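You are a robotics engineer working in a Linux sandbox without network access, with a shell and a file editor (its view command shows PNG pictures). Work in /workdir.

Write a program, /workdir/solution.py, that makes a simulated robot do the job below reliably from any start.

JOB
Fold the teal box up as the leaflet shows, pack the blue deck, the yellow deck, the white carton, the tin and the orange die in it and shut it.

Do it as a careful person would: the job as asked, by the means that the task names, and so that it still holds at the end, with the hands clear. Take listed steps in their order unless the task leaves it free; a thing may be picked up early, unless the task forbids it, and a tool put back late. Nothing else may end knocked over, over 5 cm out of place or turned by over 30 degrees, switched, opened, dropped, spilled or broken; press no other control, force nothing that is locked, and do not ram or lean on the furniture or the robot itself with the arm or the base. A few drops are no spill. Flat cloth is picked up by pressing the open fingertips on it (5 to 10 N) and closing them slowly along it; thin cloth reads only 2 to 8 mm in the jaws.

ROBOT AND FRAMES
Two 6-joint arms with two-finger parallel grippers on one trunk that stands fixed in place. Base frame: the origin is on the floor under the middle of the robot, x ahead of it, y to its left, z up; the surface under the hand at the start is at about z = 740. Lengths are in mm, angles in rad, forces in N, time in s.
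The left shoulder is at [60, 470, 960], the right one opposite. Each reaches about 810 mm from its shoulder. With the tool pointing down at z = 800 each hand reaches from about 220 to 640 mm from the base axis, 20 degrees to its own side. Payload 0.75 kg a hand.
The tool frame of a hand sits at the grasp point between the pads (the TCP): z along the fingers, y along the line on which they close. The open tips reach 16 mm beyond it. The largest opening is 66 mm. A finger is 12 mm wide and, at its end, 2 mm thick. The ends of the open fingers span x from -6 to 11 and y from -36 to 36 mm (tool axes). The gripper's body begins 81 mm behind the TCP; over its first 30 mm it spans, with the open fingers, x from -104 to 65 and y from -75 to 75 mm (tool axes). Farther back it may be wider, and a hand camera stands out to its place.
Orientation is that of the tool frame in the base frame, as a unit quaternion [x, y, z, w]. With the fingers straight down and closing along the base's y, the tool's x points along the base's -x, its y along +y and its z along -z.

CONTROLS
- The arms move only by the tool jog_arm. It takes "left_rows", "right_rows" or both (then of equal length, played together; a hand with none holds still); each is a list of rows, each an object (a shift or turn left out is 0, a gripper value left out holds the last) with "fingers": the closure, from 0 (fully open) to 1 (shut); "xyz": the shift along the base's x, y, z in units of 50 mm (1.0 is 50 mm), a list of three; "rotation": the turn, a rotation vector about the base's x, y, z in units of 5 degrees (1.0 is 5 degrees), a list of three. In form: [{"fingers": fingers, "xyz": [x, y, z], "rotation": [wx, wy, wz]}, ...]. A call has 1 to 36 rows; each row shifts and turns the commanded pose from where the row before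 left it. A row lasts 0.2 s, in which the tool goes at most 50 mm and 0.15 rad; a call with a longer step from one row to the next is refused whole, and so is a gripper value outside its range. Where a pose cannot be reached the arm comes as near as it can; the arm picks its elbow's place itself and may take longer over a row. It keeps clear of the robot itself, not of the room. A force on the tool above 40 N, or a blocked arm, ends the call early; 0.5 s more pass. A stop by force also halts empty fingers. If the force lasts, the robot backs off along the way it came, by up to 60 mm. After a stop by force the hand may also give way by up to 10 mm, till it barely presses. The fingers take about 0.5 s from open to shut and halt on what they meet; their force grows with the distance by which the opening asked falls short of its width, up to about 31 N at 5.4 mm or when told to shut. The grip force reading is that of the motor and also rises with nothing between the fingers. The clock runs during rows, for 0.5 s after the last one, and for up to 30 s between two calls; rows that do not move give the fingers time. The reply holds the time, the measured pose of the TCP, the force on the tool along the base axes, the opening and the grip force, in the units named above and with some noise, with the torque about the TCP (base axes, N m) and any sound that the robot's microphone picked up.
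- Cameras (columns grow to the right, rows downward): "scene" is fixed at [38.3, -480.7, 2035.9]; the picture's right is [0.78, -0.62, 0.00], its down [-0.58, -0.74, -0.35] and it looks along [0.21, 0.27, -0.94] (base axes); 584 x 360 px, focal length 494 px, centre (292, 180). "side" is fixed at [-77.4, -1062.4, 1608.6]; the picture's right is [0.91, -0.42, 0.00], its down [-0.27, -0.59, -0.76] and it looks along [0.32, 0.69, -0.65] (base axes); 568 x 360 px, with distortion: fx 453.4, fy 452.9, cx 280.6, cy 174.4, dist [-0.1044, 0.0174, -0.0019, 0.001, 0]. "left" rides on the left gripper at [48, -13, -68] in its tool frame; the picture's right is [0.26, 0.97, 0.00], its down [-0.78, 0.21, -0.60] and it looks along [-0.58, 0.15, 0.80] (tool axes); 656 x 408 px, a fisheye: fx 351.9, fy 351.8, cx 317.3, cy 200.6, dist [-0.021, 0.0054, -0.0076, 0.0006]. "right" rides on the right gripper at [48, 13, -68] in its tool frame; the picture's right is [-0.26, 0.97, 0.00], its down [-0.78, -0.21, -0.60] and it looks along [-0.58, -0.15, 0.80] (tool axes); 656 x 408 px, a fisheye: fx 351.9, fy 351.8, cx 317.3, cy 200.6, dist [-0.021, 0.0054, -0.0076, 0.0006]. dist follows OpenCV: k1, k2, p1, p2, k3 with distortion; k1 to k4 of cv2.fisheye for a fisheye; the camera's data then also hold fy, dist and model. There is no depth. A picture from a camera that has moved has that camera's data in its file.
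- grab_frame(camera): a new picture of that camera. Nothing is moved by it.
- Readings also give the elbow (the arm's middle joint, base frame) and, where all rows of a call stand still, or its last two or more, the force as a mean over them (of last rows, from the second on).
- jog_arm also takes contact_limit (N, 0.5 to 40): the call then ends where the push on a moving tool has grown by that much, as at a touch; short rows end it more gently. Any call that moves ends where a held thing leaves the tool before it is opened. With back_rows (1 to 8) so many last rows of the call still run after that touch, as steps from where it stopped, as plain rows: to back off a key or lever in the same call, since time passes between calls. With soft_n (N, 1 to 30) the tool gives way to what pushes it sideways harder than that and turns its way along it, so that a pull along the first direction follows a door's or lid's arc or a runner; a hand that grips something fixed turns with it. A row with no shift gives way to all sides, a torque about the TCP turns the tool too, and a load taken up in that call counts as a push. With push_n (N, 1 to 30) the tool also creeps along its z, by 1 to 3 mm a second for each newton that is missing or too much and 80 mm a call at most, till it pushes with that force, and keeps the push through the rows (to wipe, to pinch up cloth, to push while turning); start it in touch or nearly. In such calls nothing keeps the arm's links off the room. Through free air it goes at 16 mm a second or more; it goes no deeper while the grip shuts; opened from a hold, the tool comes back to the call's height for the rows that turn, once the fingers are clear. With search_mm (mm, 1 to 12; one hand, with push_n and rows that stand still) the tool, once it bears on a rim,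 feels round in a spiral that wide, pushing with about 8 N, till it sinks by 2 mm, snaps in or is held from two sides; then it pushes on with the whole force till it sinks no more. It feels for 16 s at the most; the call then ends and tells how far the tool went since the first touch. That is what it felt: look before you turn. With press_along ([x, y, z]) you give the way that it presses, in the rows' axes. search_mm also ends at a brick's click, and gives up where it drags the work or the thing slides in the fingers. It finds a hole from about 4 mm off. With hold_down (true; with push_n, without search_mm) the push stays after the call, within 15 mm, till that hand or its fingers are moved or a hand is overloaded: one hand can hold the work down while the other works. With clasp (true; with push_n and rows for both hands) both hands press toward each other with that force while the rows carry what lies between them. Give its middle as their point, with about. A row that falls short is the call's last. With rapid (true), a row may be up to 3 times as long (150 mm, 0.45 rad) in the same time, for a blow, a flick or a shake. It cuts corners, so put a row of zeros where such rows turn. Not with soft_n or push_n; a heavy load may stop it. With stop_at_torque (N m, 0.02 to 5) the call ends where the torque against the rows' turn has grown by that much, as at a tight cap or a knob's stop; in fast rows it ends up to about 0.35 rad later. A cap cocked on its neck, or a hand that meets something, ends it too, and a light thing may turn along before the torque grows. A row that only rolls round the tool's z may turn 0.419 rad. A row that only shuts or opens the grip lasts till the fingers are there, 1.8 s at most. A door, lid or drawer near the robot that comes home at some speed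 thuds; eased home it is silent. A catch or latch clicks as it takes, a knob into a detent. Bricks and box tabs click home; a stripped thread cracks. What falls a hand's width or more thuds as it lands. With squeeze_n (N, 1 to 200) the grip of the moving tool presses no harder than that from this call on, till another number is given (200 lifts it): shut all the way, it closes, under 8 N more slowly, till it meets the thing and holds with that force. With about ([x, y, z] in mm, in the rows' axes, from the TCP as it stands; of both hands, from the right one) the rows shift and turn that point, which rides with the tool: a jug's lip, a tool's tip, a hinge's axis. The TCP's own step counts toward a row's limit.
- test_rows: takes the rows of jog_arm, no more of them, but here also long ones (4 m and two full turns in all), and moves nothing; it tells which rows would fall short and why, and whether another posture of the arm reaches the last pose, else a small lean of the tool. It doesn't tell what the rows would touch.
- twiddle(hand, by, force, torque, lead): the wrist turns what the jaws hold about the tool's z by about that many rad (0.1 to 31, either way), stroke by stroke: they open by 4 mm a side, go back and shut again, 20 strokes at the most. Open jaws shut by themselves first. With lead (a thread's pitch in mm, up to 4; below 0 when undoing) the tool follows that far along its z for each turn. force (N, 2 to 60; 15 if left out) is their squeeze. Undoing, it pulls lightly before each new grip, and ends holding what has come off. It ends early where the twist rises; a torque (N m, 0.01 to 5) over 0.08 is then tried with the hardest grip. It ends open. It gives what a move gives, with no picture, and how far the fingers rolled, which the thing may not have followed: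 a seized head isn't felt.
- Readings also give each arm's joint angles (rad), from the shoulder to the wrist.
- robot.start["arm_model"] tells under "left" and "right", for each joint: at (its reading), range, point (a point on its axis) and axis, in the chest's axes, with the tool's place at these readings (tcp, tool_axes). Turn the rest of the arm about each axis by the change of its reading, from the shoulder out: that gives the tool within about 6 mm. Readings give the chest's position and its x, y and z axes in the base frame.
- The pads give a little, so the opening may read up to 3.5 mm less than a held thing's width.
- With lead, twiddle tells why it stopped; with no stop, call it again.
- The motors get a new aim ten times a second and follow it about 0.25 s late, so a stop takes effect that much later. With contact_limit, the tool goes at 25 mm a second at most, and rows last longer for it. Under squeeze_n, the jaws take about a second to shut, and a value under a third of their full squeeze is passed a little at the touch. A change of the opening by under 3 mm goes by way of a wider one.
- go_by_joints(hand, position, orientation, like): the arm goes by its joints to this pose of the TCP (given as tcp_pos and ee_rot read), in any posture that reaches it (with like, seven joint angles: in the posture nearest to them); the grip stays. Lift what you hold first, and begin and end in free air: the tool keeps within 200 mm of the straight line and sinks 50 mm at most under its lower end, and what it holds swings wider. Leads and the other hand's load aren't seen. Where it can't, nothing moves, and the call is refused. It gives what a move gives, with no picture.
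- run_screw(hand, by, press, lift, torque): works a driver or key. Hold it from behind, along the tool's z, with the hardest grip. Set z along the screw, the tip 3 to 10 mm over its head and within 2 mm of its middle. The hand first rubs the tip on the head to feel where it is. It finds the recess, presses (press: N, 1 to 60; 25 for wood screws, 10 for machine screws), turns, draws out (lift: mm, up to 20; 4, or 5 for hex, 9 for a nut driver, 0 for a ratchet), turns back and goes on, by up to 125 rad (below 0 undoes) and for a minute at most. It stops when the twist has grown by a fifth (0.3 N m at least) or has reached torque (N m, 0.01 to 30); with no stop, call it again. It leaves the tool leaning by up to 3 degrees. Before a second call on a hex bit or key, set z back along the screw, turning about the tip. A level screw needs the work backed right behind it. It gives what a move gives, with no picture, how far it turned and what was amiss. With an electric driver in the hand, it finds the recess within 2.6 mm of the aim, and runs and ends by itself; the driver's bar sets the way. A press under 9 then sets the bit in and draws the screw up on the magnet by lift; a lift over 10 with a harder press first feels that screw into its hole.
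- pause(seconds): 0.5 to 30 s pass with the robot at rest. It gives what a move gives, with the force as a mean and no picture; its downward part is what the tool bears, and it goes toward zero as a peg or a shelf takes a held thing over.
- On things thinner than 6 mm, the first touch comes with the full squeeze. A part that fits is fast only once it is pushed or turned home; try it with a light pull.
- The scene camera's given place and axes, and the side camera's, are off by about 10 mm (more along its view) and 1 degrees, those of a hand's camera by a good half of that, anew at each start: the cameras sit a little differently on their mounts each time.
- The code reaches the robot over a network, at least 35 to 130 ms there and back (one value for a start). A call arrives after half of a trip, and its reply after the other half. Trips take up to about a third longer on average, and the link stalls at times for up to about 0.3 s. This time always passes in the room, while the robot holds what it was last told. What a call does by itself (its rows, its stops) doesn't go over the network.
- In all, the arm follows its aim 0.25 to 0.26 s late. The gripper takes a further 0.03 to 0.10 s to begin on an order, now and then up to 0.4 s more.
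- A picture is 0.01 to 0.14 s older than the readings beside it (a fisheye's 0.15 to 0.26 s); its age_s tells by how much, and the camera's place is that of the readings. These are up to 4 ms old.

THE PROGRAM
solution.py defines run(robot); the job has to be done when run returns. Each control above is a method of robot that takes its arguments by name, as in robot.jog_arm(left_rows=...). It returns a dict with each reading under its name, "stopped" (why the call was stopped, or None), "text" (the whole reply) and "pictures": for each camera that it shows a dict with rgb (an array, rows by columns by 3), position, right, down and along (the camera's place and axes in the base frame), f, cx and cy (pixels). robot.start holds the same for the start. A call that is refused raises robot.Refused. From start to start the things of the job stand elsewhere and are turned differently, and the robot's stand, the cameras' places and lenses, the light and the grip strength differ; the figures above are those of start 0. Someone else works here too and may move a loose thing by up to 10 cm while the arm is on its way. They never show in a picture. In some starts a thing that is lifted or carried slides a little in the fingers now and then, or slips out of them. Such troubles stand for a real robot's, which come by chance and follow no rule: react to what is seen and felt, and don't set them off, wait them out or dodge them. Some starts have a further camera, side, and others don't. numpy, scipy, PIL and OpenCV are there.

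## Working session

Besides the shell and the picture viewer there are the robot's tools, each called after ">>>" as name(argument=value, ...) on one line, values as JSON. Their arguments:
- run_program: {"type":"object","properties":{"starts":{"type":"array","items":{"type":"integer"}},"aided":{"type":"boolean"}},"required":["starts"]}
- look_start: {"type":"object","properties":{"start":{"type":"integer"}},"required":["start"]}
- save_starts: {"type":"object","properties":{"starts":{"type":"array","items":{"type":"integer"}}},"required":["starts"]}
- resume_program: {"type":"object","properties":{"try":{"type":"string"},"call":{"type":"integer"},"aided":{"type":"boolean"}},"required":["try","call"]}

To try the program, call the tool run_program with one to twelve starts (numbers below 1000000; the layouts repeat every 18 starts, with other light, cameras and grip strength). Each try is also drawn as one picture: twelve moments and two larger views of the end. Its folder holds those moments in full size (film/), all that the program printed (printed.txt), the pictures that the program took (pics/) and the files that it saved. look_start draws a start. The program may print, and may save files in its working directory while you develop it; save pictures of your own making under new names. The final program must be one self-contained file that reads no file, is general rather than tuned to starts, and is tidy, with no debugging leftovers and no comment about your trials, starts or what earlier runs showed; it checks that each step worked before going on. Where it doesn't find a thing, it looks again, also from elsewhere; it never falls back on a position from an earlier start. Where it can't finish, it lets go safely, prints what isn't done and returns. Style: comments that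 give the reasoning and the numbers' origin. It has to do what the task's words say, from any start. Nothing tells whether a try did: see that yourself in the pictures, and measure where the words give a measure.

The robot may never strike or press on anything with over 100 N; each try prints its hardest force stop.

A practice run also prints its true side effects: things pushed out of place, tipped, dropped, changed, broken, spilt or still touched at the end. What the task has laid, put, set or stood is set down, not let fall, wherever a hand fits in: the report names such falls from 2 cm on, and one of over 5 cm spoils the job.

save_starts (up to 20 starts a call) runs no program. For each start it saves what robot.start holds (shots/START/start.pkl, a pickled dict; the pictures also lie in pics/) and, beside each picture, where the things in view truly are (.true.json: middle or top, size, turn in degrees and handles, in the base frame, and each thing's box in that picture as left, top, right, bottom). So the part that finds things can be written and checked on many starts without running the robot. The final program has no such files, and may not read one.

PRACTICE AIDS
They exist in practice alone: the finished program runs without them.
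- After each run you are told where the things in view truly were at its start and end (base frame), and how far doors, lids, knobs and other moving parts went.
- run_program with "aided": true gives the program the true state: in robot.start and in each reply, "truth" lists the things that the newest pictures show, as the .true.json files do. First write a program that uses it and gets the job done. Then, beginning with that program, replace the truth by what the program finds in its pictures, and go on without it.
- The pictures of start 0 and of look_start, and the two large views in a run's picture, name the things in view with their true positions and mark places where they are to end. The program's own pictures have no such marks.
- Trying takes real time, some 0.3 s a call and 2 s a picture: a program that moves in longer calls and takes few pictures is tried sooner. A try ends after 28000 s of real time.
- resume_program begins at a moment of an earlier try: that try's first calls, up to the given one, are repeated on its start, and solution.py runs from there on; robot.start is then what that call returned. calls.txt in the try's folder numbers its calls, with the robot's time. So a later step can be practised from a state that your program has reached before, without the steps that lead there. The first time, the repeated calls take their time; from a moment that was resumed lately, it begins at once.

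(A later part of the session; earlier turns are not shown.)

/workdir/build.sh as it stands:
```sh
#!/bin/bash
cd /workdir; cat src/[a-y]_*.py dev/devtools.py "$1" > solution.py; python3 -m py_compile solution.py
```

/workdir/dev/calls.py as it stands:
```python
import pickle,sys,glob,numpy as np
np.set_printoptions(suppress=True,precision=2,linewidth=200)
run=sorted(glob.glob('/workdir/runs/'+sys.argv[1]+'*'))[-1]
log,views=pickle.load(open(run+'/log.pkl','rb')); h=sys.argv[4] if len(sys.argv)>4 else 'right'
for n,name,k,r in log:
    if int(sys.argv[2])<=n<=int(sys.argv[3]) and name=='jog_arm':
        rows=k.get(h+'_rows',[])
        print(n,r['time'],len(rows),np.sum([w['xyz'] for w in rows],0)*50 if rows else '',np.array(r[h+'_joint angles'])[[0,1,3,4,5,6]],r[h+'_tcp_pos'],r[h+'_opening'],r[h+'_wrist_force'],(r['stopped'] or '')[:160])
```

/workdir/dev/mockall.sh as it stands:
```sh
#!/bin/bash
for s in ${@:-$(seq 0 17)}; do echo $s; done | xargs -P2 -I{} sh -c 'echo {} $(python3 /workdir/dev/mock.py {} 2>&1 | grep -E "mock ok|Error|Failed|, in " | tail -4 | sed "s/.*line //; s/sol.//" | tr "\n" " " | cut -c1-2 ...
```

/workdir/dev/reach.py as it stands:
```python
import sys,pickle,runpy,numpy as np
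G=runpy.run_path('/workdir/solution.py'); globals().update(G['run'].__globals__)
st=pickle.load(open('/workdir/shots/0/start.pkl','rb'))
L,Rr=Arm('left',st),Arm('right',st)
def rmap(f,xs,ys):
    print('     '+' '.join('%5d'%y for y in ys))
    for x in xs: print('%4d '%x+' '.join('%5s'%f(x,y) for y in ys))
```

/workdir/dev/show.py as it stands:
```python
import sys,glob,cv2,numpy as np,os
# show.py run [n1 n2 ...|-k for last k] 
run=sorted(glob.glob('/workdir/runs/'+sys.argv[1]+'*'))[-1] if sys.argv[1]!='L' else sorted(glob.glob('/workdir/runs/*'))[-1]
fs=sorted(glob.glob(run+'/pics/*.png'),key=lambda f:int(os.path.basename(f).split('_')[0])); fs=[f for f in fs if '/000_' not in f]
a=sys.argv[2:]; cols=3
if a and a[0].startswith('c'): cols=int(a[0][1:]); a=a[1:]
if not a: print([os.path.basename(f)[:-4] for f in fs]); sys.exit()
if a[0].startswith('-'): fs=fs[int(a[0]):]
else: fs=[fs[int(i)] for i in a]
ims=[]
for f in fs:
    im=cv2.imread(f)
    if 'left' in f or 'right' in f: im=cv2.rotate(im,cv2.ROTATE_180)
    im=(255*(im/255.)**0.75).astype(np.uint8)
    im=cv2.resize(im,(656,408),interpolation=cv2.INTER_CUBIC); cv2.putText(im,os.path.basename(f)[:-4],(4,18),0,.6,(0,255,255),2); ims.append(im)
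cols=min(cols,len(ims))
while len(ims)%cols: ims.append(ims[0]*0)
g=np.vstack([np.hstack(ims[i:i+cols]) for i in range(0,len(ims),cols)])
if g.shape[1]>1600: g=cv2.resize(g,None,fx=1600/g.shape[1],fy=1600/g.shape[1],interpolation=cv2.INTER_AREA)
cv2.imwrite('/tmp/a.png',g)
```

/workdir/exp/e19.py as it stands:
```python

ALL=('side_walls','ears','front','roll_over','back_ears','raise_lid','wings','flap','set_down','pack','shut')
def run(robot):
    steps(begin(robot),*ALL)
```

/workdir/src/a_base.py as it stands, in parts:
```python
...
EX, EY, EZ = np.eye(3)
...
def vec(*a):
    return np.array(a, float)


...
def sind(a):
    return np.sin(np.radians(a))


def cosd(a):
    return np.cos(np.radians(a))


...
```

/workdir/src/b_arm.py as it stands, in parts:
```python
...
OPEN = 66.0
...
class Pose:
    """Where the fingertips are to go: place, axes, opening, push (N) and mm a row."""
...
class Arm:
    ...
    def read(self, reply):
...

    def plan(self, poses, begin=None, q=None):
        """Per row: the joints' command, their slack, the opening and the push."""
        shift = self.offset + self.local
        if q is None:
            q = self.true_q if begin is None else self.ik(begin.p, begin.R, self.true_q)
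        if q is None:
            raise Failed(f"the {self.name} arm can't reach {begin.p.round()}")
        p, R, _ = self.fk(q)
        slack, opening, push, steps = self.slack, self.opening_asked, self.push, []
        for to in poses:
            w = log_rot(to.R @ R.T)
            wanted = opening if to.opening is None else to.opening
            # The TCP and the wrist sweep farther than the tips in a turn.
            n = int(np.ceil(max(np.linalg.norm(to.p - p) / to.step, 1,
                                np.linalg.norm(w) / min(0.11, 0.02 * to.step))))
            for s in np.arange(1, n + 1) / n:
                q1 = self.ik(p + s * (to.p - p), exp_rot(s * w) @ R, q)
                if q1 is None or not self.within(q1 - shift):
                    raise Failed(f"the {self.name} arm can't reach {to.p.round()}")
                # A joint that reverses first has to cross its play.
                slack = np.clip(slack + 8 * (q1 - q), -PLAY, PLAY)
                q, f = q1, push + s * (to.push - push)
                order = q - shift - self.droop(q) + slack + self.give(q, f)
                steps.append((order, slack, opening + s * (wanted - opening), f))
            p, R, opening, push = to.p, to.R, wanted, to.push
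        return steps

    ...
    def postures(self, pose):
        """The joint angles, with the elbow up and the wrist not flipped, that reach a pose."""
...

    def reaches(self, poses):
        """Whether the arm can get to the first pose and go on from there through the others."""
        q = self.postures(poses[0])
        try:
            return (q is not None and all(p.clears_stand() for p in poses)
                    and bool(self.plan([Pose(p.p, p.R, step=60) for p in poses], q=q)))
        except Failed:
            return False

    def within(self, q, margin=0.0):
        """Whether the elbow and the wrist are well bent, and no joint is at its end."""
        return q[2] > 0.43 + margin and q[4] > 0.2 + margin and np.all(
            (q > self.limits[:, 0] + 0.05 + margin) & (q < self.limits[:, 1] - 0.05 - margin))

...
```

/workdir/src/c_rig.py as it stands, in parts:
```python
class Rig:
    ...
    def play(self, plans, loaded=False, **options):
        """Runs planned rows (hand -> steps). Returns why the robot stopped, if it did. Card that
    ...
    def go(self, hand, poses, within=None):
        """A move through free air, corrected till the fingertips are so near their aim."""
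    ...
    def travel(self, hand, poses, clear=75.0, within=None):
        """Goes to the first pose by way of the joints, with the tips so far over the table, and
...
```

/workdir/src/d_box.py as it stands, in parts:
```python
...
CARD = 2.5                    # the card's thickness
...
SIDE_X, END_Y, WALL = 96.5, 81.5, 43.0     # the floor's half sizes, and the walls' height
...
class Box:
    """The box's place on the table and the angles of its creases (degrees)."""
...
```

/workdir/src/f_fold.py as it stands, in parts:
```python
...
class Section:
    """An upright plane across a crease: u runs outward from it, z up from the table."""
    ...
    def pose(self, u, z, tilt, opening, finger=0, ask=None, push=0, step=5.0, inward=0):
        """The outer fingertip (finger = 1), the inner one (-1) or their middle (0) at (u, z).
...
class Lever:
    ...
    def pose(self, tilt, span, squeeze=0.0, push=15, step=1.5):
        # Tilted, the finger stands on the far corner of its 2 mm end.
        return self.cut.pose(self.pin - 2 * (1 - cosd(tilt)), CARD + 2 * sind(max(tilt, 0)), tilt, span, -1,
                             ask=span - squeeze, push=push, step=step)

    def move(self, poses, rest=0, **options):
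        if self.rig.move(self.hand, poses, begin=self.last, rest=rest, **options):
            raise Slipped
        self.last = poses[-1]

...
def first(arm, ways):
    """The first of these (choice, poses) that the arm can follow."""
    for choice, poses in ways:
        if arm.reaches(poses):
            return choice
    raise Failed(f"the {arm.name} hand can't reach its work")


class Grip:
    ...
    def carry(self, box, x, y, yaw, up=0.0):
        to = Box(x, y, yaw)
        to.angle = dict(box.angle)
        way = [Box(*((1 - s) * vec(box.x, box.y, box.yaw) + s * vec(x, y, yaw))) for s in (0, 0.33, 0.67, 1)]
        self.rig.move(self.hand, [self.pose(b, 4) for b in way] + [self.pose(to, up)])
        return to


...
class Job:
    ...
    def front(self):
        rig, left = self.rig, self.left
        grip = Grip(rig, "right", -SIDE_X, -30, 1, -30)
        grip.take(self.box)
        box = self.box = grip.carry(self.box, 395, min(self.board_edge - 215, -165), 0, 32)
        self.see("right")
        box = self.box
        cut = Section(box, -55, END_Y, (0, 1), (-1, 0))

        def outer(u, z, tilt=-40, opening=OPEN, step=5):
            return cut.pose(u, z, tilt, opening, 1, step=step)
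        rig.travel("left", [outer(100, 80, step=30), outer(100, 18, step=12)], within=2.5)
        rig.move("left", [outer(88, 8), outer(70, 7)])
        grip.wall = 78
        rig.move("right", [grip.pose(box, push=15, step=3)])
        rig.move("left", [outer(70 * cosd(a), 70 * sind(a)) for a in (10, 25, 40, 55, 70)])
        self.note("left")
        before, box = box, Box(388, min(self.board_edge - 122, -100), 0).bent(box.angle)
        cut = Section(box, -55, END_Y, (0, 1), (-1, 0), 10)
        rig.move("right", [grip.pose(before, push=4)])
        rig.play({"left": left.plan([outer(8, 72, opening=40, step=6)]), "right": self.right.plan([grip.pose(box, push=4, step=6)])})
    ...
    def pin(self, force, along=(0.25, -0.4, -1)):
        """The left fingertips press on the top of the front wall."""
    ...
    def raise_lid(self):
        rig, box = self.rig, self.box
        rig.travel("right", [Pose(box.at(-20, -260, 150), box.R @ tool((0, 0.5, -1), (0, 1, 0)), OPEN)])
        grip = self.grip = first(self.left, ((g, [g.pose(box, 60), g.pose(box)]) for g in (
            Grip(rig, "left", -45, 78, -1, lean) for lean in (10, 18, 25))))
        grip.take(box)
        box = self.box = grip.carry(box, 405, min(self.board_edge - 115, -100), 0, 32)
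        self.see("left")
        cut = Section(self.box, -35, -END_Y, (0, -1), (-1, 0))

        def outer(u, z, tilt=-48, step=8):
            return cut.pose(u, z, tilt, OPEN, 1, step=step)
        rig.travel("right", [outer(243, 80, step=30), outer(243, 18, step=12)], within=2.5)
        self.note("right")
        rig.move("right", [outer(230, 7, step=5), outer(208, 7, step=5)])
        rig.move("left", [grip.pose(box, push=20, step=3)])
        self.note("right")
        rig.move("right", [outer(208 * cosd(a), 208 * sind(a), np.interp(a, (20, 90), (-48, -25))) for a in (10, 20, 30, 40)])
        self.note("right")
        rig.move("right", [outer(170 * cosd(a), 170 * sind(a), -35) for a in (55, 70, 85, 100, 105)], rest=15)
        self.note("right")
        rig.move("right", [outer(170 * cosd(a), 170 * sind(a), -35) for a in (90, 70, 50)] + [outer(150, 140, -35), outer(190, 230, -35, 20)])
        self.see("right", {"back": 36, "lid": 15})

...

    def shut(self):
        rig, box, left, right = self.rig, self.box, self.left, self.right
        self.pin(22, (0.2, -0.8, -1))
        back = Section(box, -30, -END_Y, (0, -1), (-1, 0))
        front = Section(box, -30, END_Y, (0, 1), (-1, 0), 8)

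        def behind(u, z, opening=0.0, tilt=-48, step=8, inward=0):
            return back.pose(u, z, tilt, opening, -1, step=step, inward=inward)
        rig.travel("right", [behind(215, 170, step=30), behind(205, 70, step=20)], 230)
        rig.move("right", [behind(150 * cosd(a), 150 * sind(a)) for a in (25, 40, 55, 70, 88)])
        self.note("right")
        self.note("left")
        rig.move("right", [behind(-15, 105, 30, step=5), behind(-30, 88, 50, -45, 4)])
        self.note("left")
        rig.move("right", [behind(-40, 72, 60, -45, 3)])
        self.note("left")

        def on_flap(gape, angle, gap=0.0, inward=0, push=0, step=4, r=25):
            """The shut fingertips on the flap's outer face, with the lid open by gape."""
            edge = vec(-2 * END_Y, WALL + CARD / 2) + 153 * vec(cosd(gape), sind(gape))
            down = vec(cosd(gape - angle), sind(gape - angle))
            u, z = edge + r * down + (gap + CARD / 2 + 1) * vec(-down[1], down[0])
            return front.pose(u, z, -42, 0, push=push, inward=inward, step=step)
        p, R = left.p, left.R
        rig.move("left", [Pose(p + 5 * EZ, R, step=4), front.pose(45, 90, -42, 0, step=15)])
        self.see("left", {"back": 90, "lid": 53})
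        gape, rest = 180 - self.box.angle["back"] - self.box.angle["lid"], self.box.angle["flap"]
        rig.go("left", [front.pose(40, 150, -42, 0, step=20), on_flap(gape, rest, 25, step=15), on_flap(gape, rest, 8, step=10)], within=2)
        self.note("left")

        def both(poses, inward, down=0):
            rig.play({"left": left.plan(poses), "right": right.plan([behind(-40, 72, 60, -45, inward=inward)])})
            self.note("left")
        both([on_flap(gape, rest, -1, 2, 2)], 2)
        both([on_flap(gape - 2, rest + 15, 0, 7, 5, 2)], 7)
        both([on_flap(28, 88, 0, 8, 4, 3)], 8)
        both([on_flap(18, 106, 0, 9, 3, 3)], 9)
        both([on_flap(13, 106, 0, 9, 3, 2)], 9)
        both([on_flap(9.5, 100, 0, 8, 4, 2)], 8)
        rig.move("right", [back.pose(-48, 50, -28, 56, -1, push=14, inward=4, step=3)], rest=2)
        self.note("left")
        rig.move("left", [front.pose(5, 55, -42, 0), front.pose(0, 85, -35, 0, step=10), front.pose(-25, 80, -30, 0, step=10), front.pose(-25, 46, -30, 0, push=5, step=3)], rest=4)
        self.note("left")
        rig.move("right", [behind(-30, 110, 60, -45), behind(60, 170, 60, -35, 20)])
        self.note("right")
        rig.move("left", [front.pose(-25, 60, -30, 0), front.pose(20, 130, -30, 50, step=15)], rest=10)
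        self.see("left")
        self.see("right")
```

View /tmp/a.png

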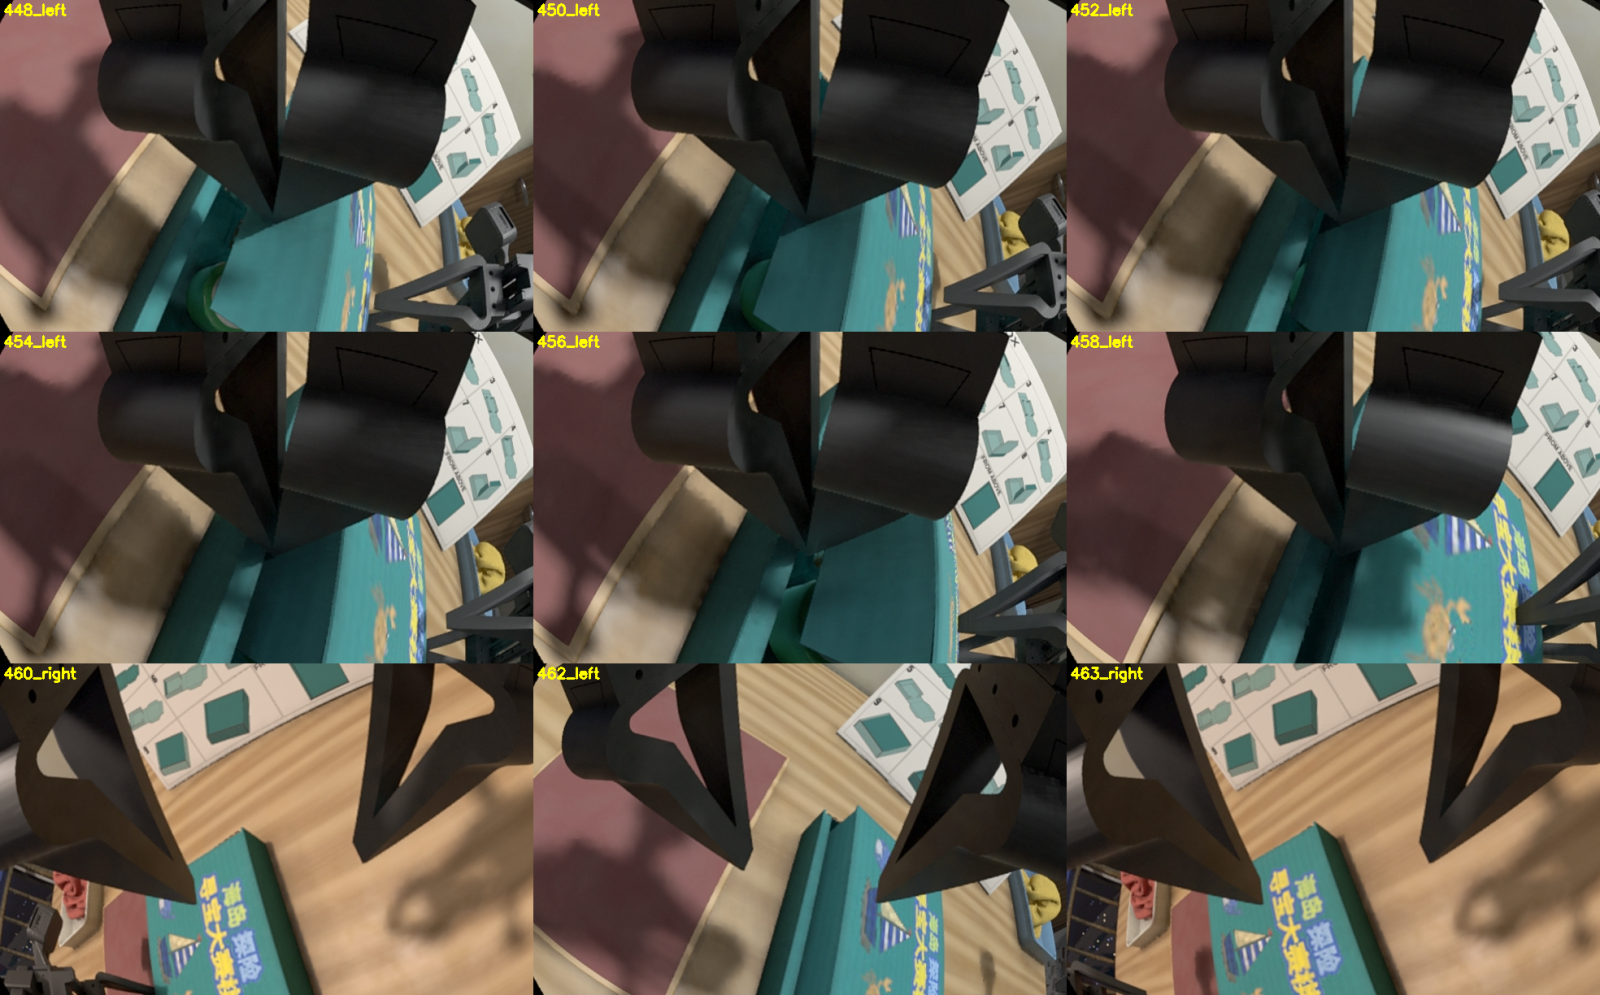

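View /workdir/runs/062_start2/film.png

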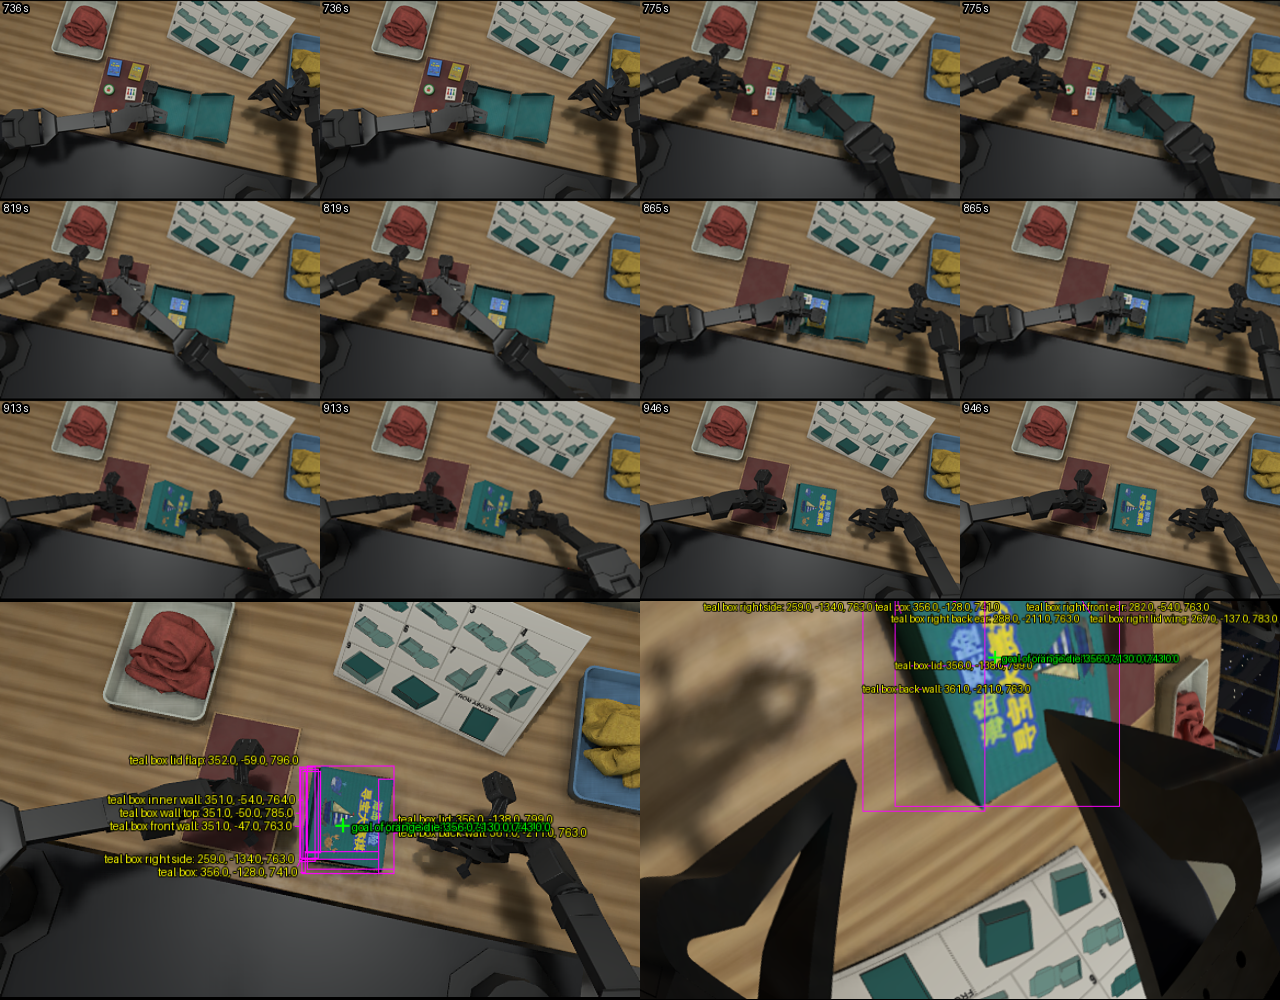

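```bash
cd /workdir; python3 dev/calls.py 062 394 406 right; echo; python3 dev/calls.py 062 394 406 left; echo; tail -22 runs/060_start2/printed.txt; python3 dev/calls.py 060 310 330 right
```

```text
394 924.7 9 [-5.94 -2.44 -2.84] [ 0.49  0.38  2.32  1.58  0.67 -0.98] [322.7, -190.7, 803.6] 59.9 [0.5, -2.6, 1.3] 
396 926.8 7 [-0. -0.  0.] [ 0.49  0.38  2.32  1.58  0.67 -0.98] [322.6, -190.9, 803.5] 59.9 [0.2, -1.1, 0.3] 
398 928.4 5 [5.15 2.01 2.38] [ 0.49  0.38  2.32  1.58  0.67 -0.98] [323.2, -191.0, 803.2] 60.3 [-2.4, -3.5, 1.3] 
400 931.1 8 [ -6.32   5.42 -20.92] [ 0.63  0.34  2.2   1.    0.48 -0.29] [325.6, -180.4, 800.6] 57.0 [-7.0, -12.5, 28.0] 
402 937.4 0  [ 0.63  0.37  2.19  1.    0.46 -0.29] [328.3, -183.0, 790.3] 55.9 [0.2, -6.6, 12.7] 
404 940.9 14 [   7.69 -110.29  130.09] [ 0.24 -0.08  2.34  0.81  0.88 -0.35] [322.8, -290.9, 909.1] 59.8 [-0.8, 0.2, -2.8] 
406 945.7 0  [ 0.24 -0.08  2.34  0.81  0.88 -0.35] [323.5, -291.1, 910.1] 59.8 [0.2, 1.3, -1.9] 

394 924.7 9 [  0.17  -2.7  -26.2 ] [1.01 0.6  1.72 1.19 0.27 0.02] [317.0, -36.0, 824.1] 0.0 [-1.0, 3.1, 3.8] 
396 926.8 7 [  0.05   1.1  -12.9 ] [ 1.01  0.63  1.72  1.3   0.26 -0.1 ] [317.7, -35.2, 810.1] 0.0 [-1.4, 3.4, 1.5] 
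398 928.4 5 [  0.15   4.17 -11.42] [ 1.01  0.65  1.73  1.42  0.25 -0.21] [317.9, -34.3, 800.2] 0.0 [0.0, 2.6, 3.6] 
400 931.1 0  [ 1.    0.65  1.73  1.42  0.25 -0.22] [321.3, -31.9, 799.6] 0.0 [0.0, 4.0, 5.8] 
402 937.4 28 [ -3.6  -13.9   -2.86] [1.04 0.68 1.53 0.32 0.44 0.88] [323.3, -35.8, 799.8] 0.0 [-5.2, 16.8, 14.2] 
404 940.9 0  [1.05 0.69 1.53 0.32 0.43 0.88] [322.6, -40.4, 799.7] 0.0 [-1.5, 6.5, 8.1] 
406 945.7 21 [  7.36  45.09 102.96] [1.02 0.43 1.67 0.3  0.54 0.87] [315.9, -2.7, 885.8] 50.2 [1.8, -4.1, -1.3] 

[291r 0,-149,260 o66 F-3,-2,-2 | 349,-111 -1 s-=89 I=96 fe-=90 T=83 F=89 be-=91 s+=92 P=58]
(B28 L14){'floor': 0.0, 'front': 89.4, 'top': 82.8, 'inner': 96.2, 'back': np.float64(28.498821352002466), 'lid': np.float64(14.040300558745004), 'flap': 58.1, 'side1': 91.5, 'front ear1': 89.6, 'back ear1': 91.5, 'wing1': 90.9, 'side-1': 88.8, 'front ear-1': 89.5, 'back ear-1': 91.3, 'wing-1': 87.3}
[294l -30,79,44 o0 F-4,11,24 | 349,-112 -1]
[297r -27,-87,150 o0 F-2,-2,0 | 350,-113 0 B=70 w-=101 L=26 w+=91]
[298l -29,78,44 o0 F-4,10,24 | 350,-113 0]
[300l -29,77,44 o0 F-3,9,24 | 350,-113 0 B=91 L=34 be+=90]
[302l -29,77,44 o0 F-3,9,23 | 350,-113 0 L=54]
[304l -31,127,89 o0 F1,-1,-3 | 350,-113 0]
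[307l -31,73,133 o0 F-2,3,2 | 350,-113 0]
[309l -32,69,123 o0 F-1,2,2 | 348,-112 -1]
[311l -34,71,110 o0 F1,1,2 | 347,-112 0 L=58 P=68]
[313l -34,71,92 o0 F-1,3,2 | 347,-113 0 L=64 P=81]
[315l -31,68,65 o0 F-2,6,2 | 350,-113 0 B=88 L=75 P=99]
[317l -33,70,53 o0 F0,2,2 | 350,-112 0 L=80]
[319l -34,73,43 o0 F-1,3,5 | 348,-112 1 L=84 P=92]
[321l -34,73,43 o0 F1,1,5 | 348,-112 1 L=89 P=89]
[323l -37,66,38 o0 F-2,7,17 | 348,-112 1 L=95 P=84]
[325r -29,-163,154 o60 F0,1,-2 | 348,-112 1]
[327l -32,106,128 o50 F3,-2,-1 | 347,-111 1]
[328r -29,-164,155 o60 F0,1,-2 | 347,-111 1]
== shut 328
310 776.5 5 [0.69 3.31 3.94] [ 0.5   0.38  2.32  1.6   0.66 -0.98] [320.1, -186.5, 803.3] 60.1 [0.1, -0.4, -1.0] 
312 778.1 5 [ 2.56 -2.47 -0.84] [ 0.5   0.38  2.32  1.59  0.67 -0.98] [321.3, -188.1, 803.7] 59.8 [0.4, -1.5, 0.1] 
314 780.5 9 [-0.12  0.65 -1.08] [ 0.49  0.38  2.32  1.6   0.66 -0.99] [323.4, -189.3, 803.5] 60.5 [1.3, -4.2, 1.4] 
316 782.4 6 [-3.43  2.73 -0.78] [ 0.49  0.38  2.32  1.6   0.66 -0.99] [323.5, -189.0, 803.7] 60.3 [0.6, -3.0, -0.8] 
318 784.1 5 [-0.1  -0.77  0.44] [ 0.5   0.38  2.32  1.6   0.66 -0.98] [322.6, -188.9, 803.3] 60.1 [0.9, -4.1, 0.2] 
320 786.3 8 [  1.03   4.77 -21.87] [ 0.64  0.37  2.21  1.02  0.46 -0.3 ] [321.4, -181.1, 790.2] 56.8 [-4.2, -4.7, 11.4] 
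322 793.7 0  [ 0.65  0.38  2.2   1.02  0.45 -0.3 ] [320.8, -181.5, 784.9] 55.8 [-0.2, -1.8, 2.4] 
324 797.4 15 [   6.59 -110.2   130.09] [ 0.26 -0.07  2.34  0.82  0.86 -0.33] [322.8, -287.7, 907.2] 59.9 [-0.1, 1.2, -2.3] 
326 802.2 0  [ 0.26 -0.07  2.34  0.82  0.86 -0.33] [323.8, -287.6, 908.3] 59.9 [-0.5, 1.1, -2.2] 
```

```bash
cd /workdir; ls runs | tail -30 | tr '\n' ' '; for r in runs/04[0-9]* runs/05*; do echo -n "$r:$(ls $r/pics | wc -l) "; done; python3 dev/show.py 040
```

```text
035_start7 036_start2 037_start2 038_start2 039_start2 040_start0 040_start2 040_start7 040_start9 041_start2 042_start2 043_start2 044_start2 045_start2 046_start2 047_start2 048_start2 049_start2 050_start2 051_start2 053_start2 054_start2 055_start2 056_start2 057_start2 058_start2 059_start2 060_start2 061_start2 062_start2 runs/040_start0:62 runs/040_start2:62 runs/040_start7:40 runs/040_start9:66 runs/041_start2:38 runs/042_start2:14 runs/043_start2:4 runs/044_start2:42 runs/045_start2:42 runs/046_start2:40 runs/047_start2:36 runs/048_start2:38 runs/049_start2:32 runs/050_start2:50 runs/051_start2:52 runs/053_start2:28 runs/054_start2:48 runs/055_start2:40 runs/056_start2:44 runs/057_start2:18 runs/058_start2:32 runs/059_start2:62 ['004_left', '006_left', '009_left', '013_right', '015_right', '018_right', '020_right', '049_right', '077_right', '090_right', '102_right', '116_right', '130_right', '147_right', '161_right', '171_right', '185_right', '194_right', '204_right', '213_right', '219_right', '225_left', '228_left', '232_left', '234_left', '237_left', '239_left', '241_left', '245_right']
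```

```bash
cd /workdir; python3 dev/show.py 040_start2 7 8 9 10 13 14 15 16 17 18 19 20; cat runs/040_start2/printed.txt | cut -c1-200
```

```text
. . . b16 r24:-7/0 r39:-1/7 r52:-0/7 r59:1/6 [36r 104,-16,74 o66 F0,0,-1 | 407,-181 -4 s+=23]
meet1 r53:-0/7 r92:-9/0 [48r 101,-13,70 o65 F0,1,-1 | 404,-182 -5 s+=74]
[57r 1,-40,146 o66 F4,2,0 | 403,-213 0 s+=82]
. . b15 r25:-1/8 r43:-1/7   !! 70 stopped in row 2 (right hand): the force on the tool passed its limit at 40 N (the reading []
slipped [72r -107,-11,85 o66 F0,0,-2 | 405,-208 0 s-=18]
meet-2 r58:-1/6 [82r -104,-3,80 o65 F0,0,-2 | 409,-205 0 s-=26]
meet-3 r55:0/6 r91:-8/0 [94r -103,-6,80 o64 F-1,1,-2 | 417,-202 0 s-=70]
[102r -3,-41,153 o66 F-3,-2,0 | 382,-208 1 s-=80]
== side_walls 102
[111r 74,80,76 o30 F0,0,-2 | 397,-225 11 fe+=75]
[119r 70,-83,76 o30 F1,0,-2 | 429,-187 -12 be+=64]
[127r -74,-87,79 o30 F-1,0,-2 | 418,-179 -6 be-=77]
[135r -77,85,72 o30 F0,0,-2 | 415,-182 -7 fe-=81]
== ears 135
[141r -96,-38,47 o2 F2,1,-3 | 377,-219 -1 t8 be-=66]
[146l -50,132,24 o66 F-2,9,1 | 380,-225 -2 t8]
[149l -55,97,75 o66 F-4,7,1 | 375,-230 -2 s-=90 I=7 fe-=86 T=8 F=43 be-=63]
[153l -53,80,79 o33 F3,-2,-3 | 377,-113 -2 I=3 fe-=89 T=3 F=77 fe+=86]
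[155l -53,34,60 o33 F-4,10,7 | 378,-114 -3 I=13 fe-=110 T=64 F=92 fe+=102]
[157l -54,56,44 o31 F-2,5,10 | 378,-114 -3 I=7 fe-=89 T=95 F=78 fe+=90]
[159l -54,61,39 o0 F1,-4,11 | 378,-114 -3 fe-=99 F=90 be-=58]
[161l -57,75,88 o40 F1,-5,-1 | 376,-109 -1 I=2 fe-=87 T=55 F=52 be-=53 fe+=81]
[165r -82,-36,106 o47 F1,0,-3 | 417,-114 -1 s-=81 fe-=81 F=44 be-=62 fe+=78]
== front 165
```

View /tmp/a.png

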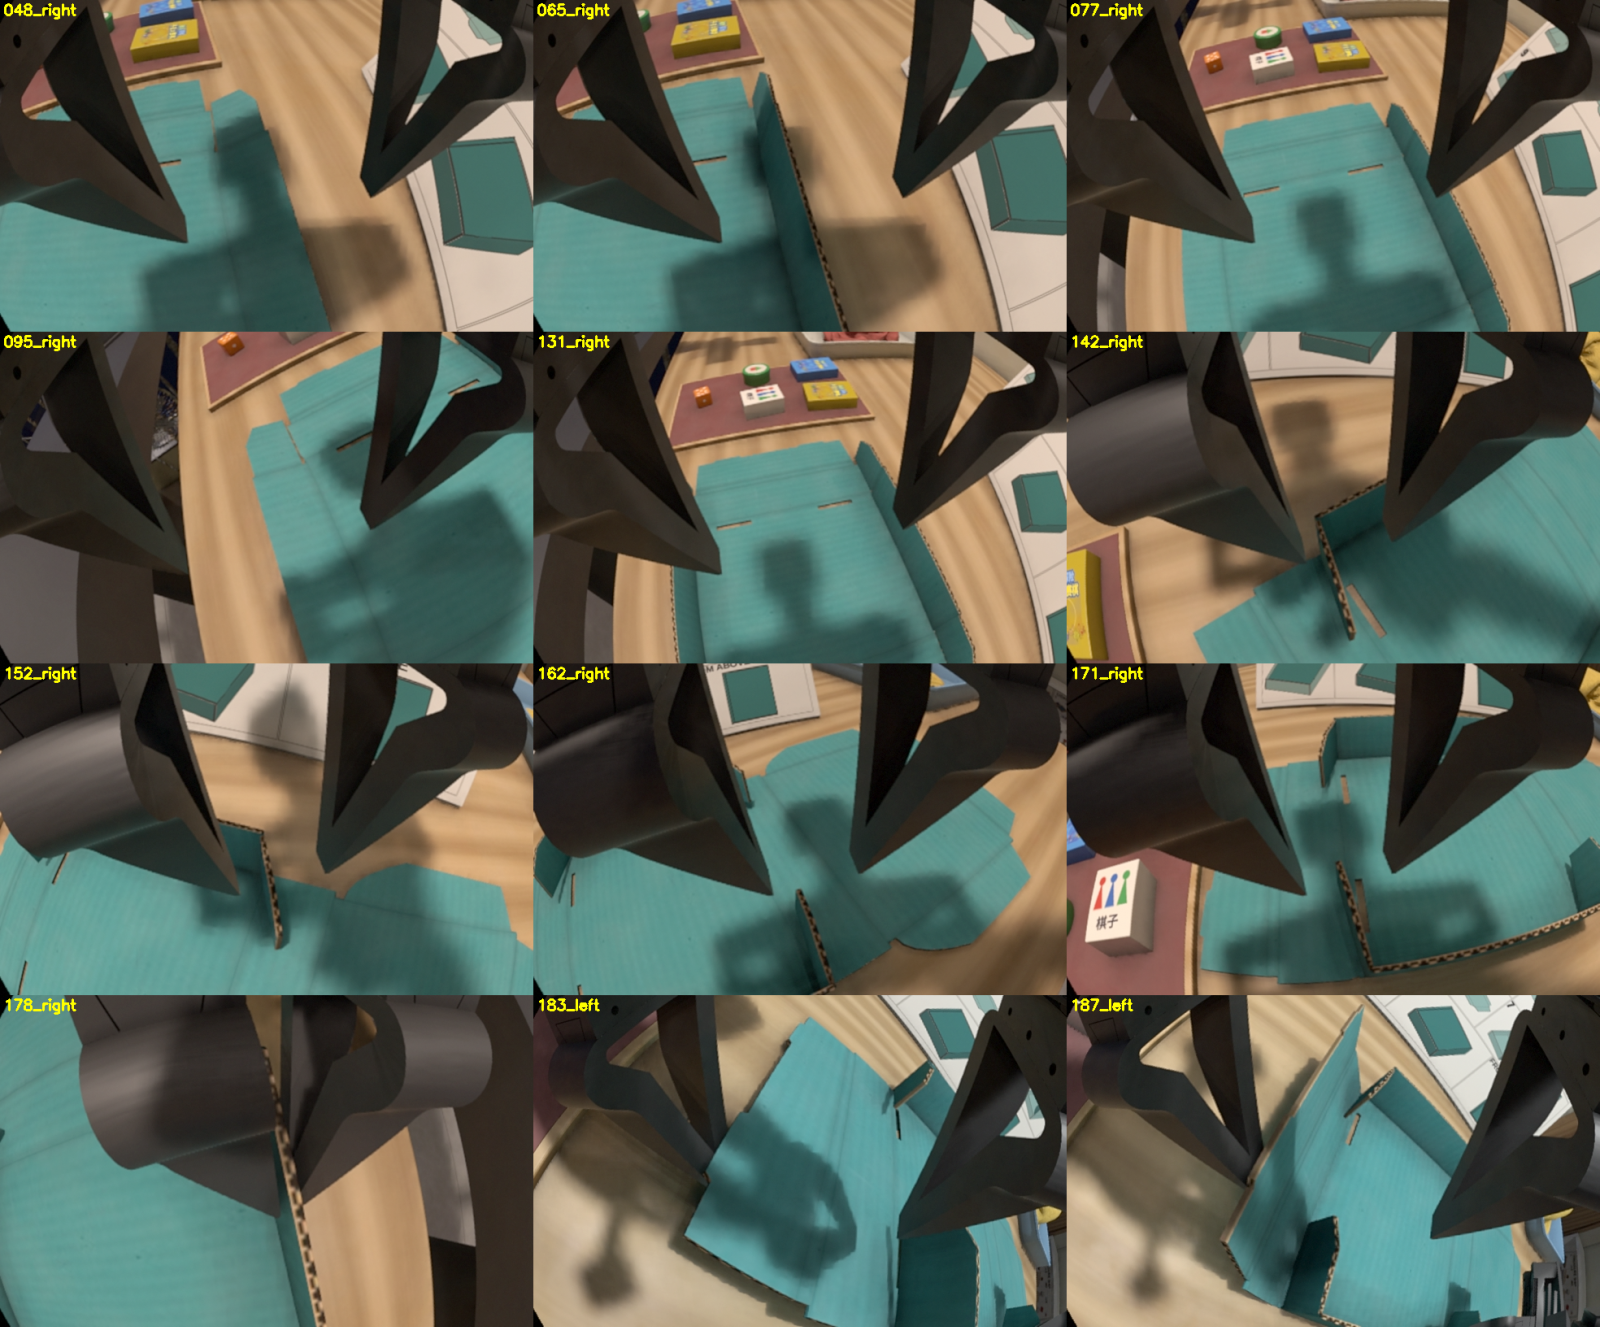

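```bash
cd /workdir; python3 - <<'E'
s=open('src/b_arm.py').read()
s=s.replace("def plan(self, poses, begin=None, q=None):","def plan(self, poses, begin=None, q=None, margin=0.0):")
s=s.replace("if q1 is None or not self.within(q1 - shift):","if q1 is None or not self.within(q1 - shift, margin):")
s=s.replace("def reaches(self, poses):","def reaches(self, poses, margin=0.02):")
s=s.replace("for p in poses], q=q)))","for p in poses], q=q, margin=margin)))")
s=s.replace('''        return q[2] > 0.43 + margin and q[4] > 0.2 + margin and np.all(
            (q > self.limits[:, 0] + 0.05 + margin) & (q < self.limits[:, 1] - 0.05 - margin))''','''        return q[2] > 0.4 + 2 * margin and q[4] > 0.17 + margin and np.all(
            (q > self.limits[:, 0] + 0.04 + margin) & (q < self.limits[:, 1] - 0.04 - margin))''')
open('src/b_arm.py','w').write(s)

s=open('src/f_fold.py').read()
s=s.replace('''    for choice, poses in ways:
        if arm.reaches(poses):
            return choice
''','''    ways = list(ways)
    for margin in (0.08, 0.02):
        for choice, poses in ways:
            if arm.reaches(poses, margin):
                return choice
''')
s=s.replace('''        box = self.box = grip.carry(self.box, 395, min(self.board_edge - 215, -165), 0, 32)
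        self.see("right")
        box = self.box
        cut = Section(box, -55, END_Y, (0, 1), (-1, 0))

        def outer(u, z, tilt=-40, opening=OPEN, step=5):
            return cut.pose(u, z, tilt, opening, 1, step=step)
        rig.travel("left", [outer(100, 80, step=30), outer(100, 18, step=12)], within=2.5)
''','''        self.box = grip.carry(self.box, 395, min(self.board_edge - 215, -165), 0)
        cut = Section(self.box, -55, END_Y, (0, 1), (-1, 0))

        def outer(u, z, tilt=-40, opening=OPEN, step=5):
            return cut.pose(u, z, tilt, opening, 1, step=step)
        rig.travel("left", [outer(100, 90, step=30)])
        self.see("left")
        box = self.box
        cut = Section(box, -55, END_Y, (0, 1), (-1, 0))
        rig.move("right", [grip.pose(box, 32)])
        rig.go("left", [outer(100, 70, step=30), outer(100, 18, step=12)], within=2.5)
''')
s=s.replace('''        box = self.box = grip.carry(box, 405, min(self.board_edge - 115, -100), 0, 32)
        self.see("left")
        cut = Section(self.box, -35, -END_Y, (0, -1), (-1, 0))

        def outer(u, z, tilt=-48, step=8):
            return cut.pose(u, z, tilt, OPEN, 1, step=step)
        rig.travel("right", [outer(243, 80, step=30), outer(243, 18, step=12)], within=2.5)
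''','''        self.box = grip.carry(box, 405, min(self.board_edge - 115, -100), 0)
        cut = Section(self.box, -35, -END_Y, (0, -1), (-1, 0))

        def outer(u, z, tilt=-48, step=8):
            return cut.pose(u, z, tilt, OPEN, 1, step=step)
        rig.travel("right", [outer(243, 90, step=30)])
        self.see("right")
        box = self.box
        cut = Section(box, -35, -END_Y, (0, -1), (-1, 0))
        rig.move("left", [grip.pose(box, 32)])
        rig.go("right", [outer(243, 70, step=30), outer(243, 18, step=12)], within=2.5)
''')
a=s.index('    def shut(self):')
s=s[:a]+'''    def shut(self):
        rig, box, left, right = self.rig, self.box, self.left, self.right
        self.pin(22, (0.2, -0.8, -1))
        back = Section(box, -30, -END_Y, (0, -1), (-1, 0))

        def behind(u, z, opening=0.0, tilt=-48, step=8, inward=0):
            return back.pose(u, z, tilt, opening, -1, step=step, inward=inward)
        rig.travel("right", [behind(215, 170, step=30), behind(205, 70, step=20)], 230)
        rig.move("right", [behind(150 * cosd(a), 150 * sind(a)) for a in (25, 40, 55, 70, 88)])
        rig.move("right", [behind(-15, 105, 30, step=5), behind(-30, 88, 50, -45, 4)])
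        rig.move("right", [behind(-40, 72, 60, -45, 3)])
        front = Section(box, -30, END_Y, (0, 1), (-1, 0), 8)
        rig.move("left", [Pose(left.p + 5 * EZ, left.R, step=4), front.pose(45, 80, -42, 0, step=15), front.pose(70, 120, -50, OPEN, step=15)])
        self.see("left", {"back": 90, "lid": 53})
        front = Section(self.box, -30, END_Y, (0, 1), (-1, 0), 8)

        def on_flap(gape, angle, gap=0.0, inward=0, push=0, step=4, opening=38):
            """The lower fingertip on the flap's outer face, with the lid open by gape."""
            edge = vec(-2 * END_Y, WALL + CARD / 2) + 153 * vec(cosd(gape), sind(gape))
            down = vec(cosd(gape - angle), sind(gape - angle))
            u, z = edge + 24 * down + (gap + CARD / 2) * vec(-down[1], down[0])
            return front.pose(u, z, -42, opening, 1, push=push, inward=inward, step=step)
        gape, rest = 180 - self.box.angle["back"] - self.box.angle["lid"], self.box.angle["flap"]
        rig.go("left", [on_flap(gape, rest, 35, step=20), on_flap(gape, rest, 8, step=10)], within=2)
        self.note("left")

        def both(poses, inward):
            rig.play({"left": left.plan(poses), "right": right.plan([behind(-40, 72, 60, -45, inward=inward)])})
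            self.note("left")
        both([on_flap(gape, rest, -1, 2, 2)], 2)
        both([on_flap(gape - 2, rest + 15, 0, 7, 5, 2)], 7)
        both([on_flap(28, 92, 0, 8, 4, 3)], 8)
        both([on_flap(19, 112, 0, 9, 3, 3)], 9)
        both([on_flap(14, 112, 0, 9, 2, 2)], 9)
        both([front.pose(-17, 52, -22, 38, 1, push=4, inward=8, step=2)], 8)
        both([front.pose(-11, 50, -8, 38, 1, push=6, inward=4, step=2)], 5)
        both([front.pose(-4, 51, 0, 42, 1, push=5, step=2), front.pose(-4, 45, 0, 42, 1, push=8, step=1)], 3)
        rig.move("right", [behind(-25, 90, 60, -45), behind(60, 170, 60, -35, 20)])
        self.note("right")
        rig.move("left", [front.pose(-4, 60, 0, 42, 1), front.pose(50, 130, -30, OPEN, step=15)], rest=10)
        self.see("left")
        self.see("right")
'''
open('src/f_fold.py','w').write(s)
E
./build.sh exp/e19.py; time dev/mockall.sh 0 2 4 5 7 8 14 16
```

```text
0 mock ok
2 mock ok
4 388, in move 260, in plan raise Failed(f"the {self.name} arm can't reach {to.p.round()}") Failed: the right arm can't reach [ 387. -113. 748.]
5 388, in move 260, in plan raise Failed(f"the {self.name} arm can't reach {to.p.round()}") Failed: the left arm can't reach [ 340. -197. 768.]
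7 mock ok
8 914, in side_wall 829, in first raise Failed(f"the {arm.name} hand can't reach its work") Failed: the right hand can't reach its work
14 mock ok
16 mock ok
real	1m9.581s
user	1m57.940s
sys	0m0.594s
```

```bash
cd /workdir; python3 dev/mock.py 4 v 2>&1 | grep -E "^  File.*solution|^[^ ]" | cut -c1-200| tail -20;  python3 dev/mock.py 8 v 2>&1 | tail -32 | grep -v "^    " | cut -c1-200; python3 - <<'E'
exec(open('/workdir/dev/reach.py').read())
print(Rr.limits, Rr.zero)
b=Box(440,-49,18)
for y in (-45,-10):
  for camera in (-1,1):
    for lean in (0,12,20):
        cut=Section(b,-SIDE_X,y,(-1,0),(0,camera),-camera*lean)
        print(y,camera,lean,[None if (q:=Rr.postures(p)) is None else (q[[2,3,4,5]]*100).astype(int).tolist() for p in (cut.pose(54, 70, -4, OPEN, 1), cut.pose(54, -8, -4, OPEN, 1), cut.pose(-34, 0, 38, 30, -1), cut.pose(-34, 3, 38, 15, -1))])
E
```

```text
the right arm can't reach [ 458. -106.  890.]
the right arm can't reach [503. -50. 870.]
. b5 r21:-7/10 r31:-7/10 r32:-7/10 r28:-7/10 
meet-7 r57:-7/10 r91:-7/10 
Traceback (most recent call last):
  File "/workdir/solution.py", line 1395, in run
  File "/workdir/solution.py", line 1376, in steps
  File "/workdir/solution.py", line 933, in side_walls
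  File "/workdir/solution.py", line 902, in side_wall
  File "/workdir/solution.py", line 812, in turn_over
  File "/workdir/solution.py", line 722, in move
  File "/workdir/solution.py", line 388, in move
  File "/workdir/solution.py", line 260, in plan
sol.Failed: the right arm can't reach [ 387. -113.  748.]
. b5 r21:-7/10 r31:-7/10 r32:-7/10 r28:-7/10 
meet-7 r57:-7/10 r91:-7/10 

Traceback (most recent call last):
  File "/workdir/dev/mock.py", line 36, in <module>
  File "/workdir/solution.py", line 1395, in run
  File "/workdir/solution.py", line 1376, in steps
  File "/workdir/solution.py", line 933, in side_walls
  File "/workdir/solution.py", line 914, in side_wall
  File "/workdir/solution.py", line 829, in first
sol.Failed: the right hand can't reach its work
[[-3.1  3.1]
 [-1.8  1.2]
 [ 0.   3.1]
 [-3.1  3.1]
 [-1.8  2.2]
 [-3.1  3.1]] [0.9 0.2 1.4 0.  1.5 0.9]
-45 -1 0 [[172, -5, 89, -94], [174, -6, 70, -93], None, None]
-45 -1 12 [[183, 21, 75, -122], [185, 28, 55, -130], None, None]
-45 -1 20 [[189, 45, 69, -147], [190, 60, 51, -165], [87, 52, 167, -124], [81, 52, 170, -122]]
-45 1 0 [[174, -4, 88, 217], [176, -5, 69, 219], None, None]
-45 1 12 [[184, 22, 74, 188], [186, 29, 54, 180], [77, 41, 176, 193], None]
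-45 1 20 [[190, 46, 68, 163], [191, 62, 51, 144], [91, 51, 166, 188], [85, 51, 168, 189]]
-10 -1 0 [[162, -5, 94, -88], [164, -6, 76, -86], None, None]
-10 -1 12 [[174, 19, 77, -113], [177, 25, 58, -120], None, None]
-10 -1 20 [[182, 42, 69, -137], [183, 55, 52, -153], None, None]
-10 1 0 [[164, -5, 93, 224], [167, -6, 74, 225], None, None]
-10 1 12 [[176, 20, 76, 198], [178, 26, 57, 191], None, None]
-10 1 20 [[183, 43, 68, 174], [185, 57, 51, 157], [79, 54, 168, 195], None]
```

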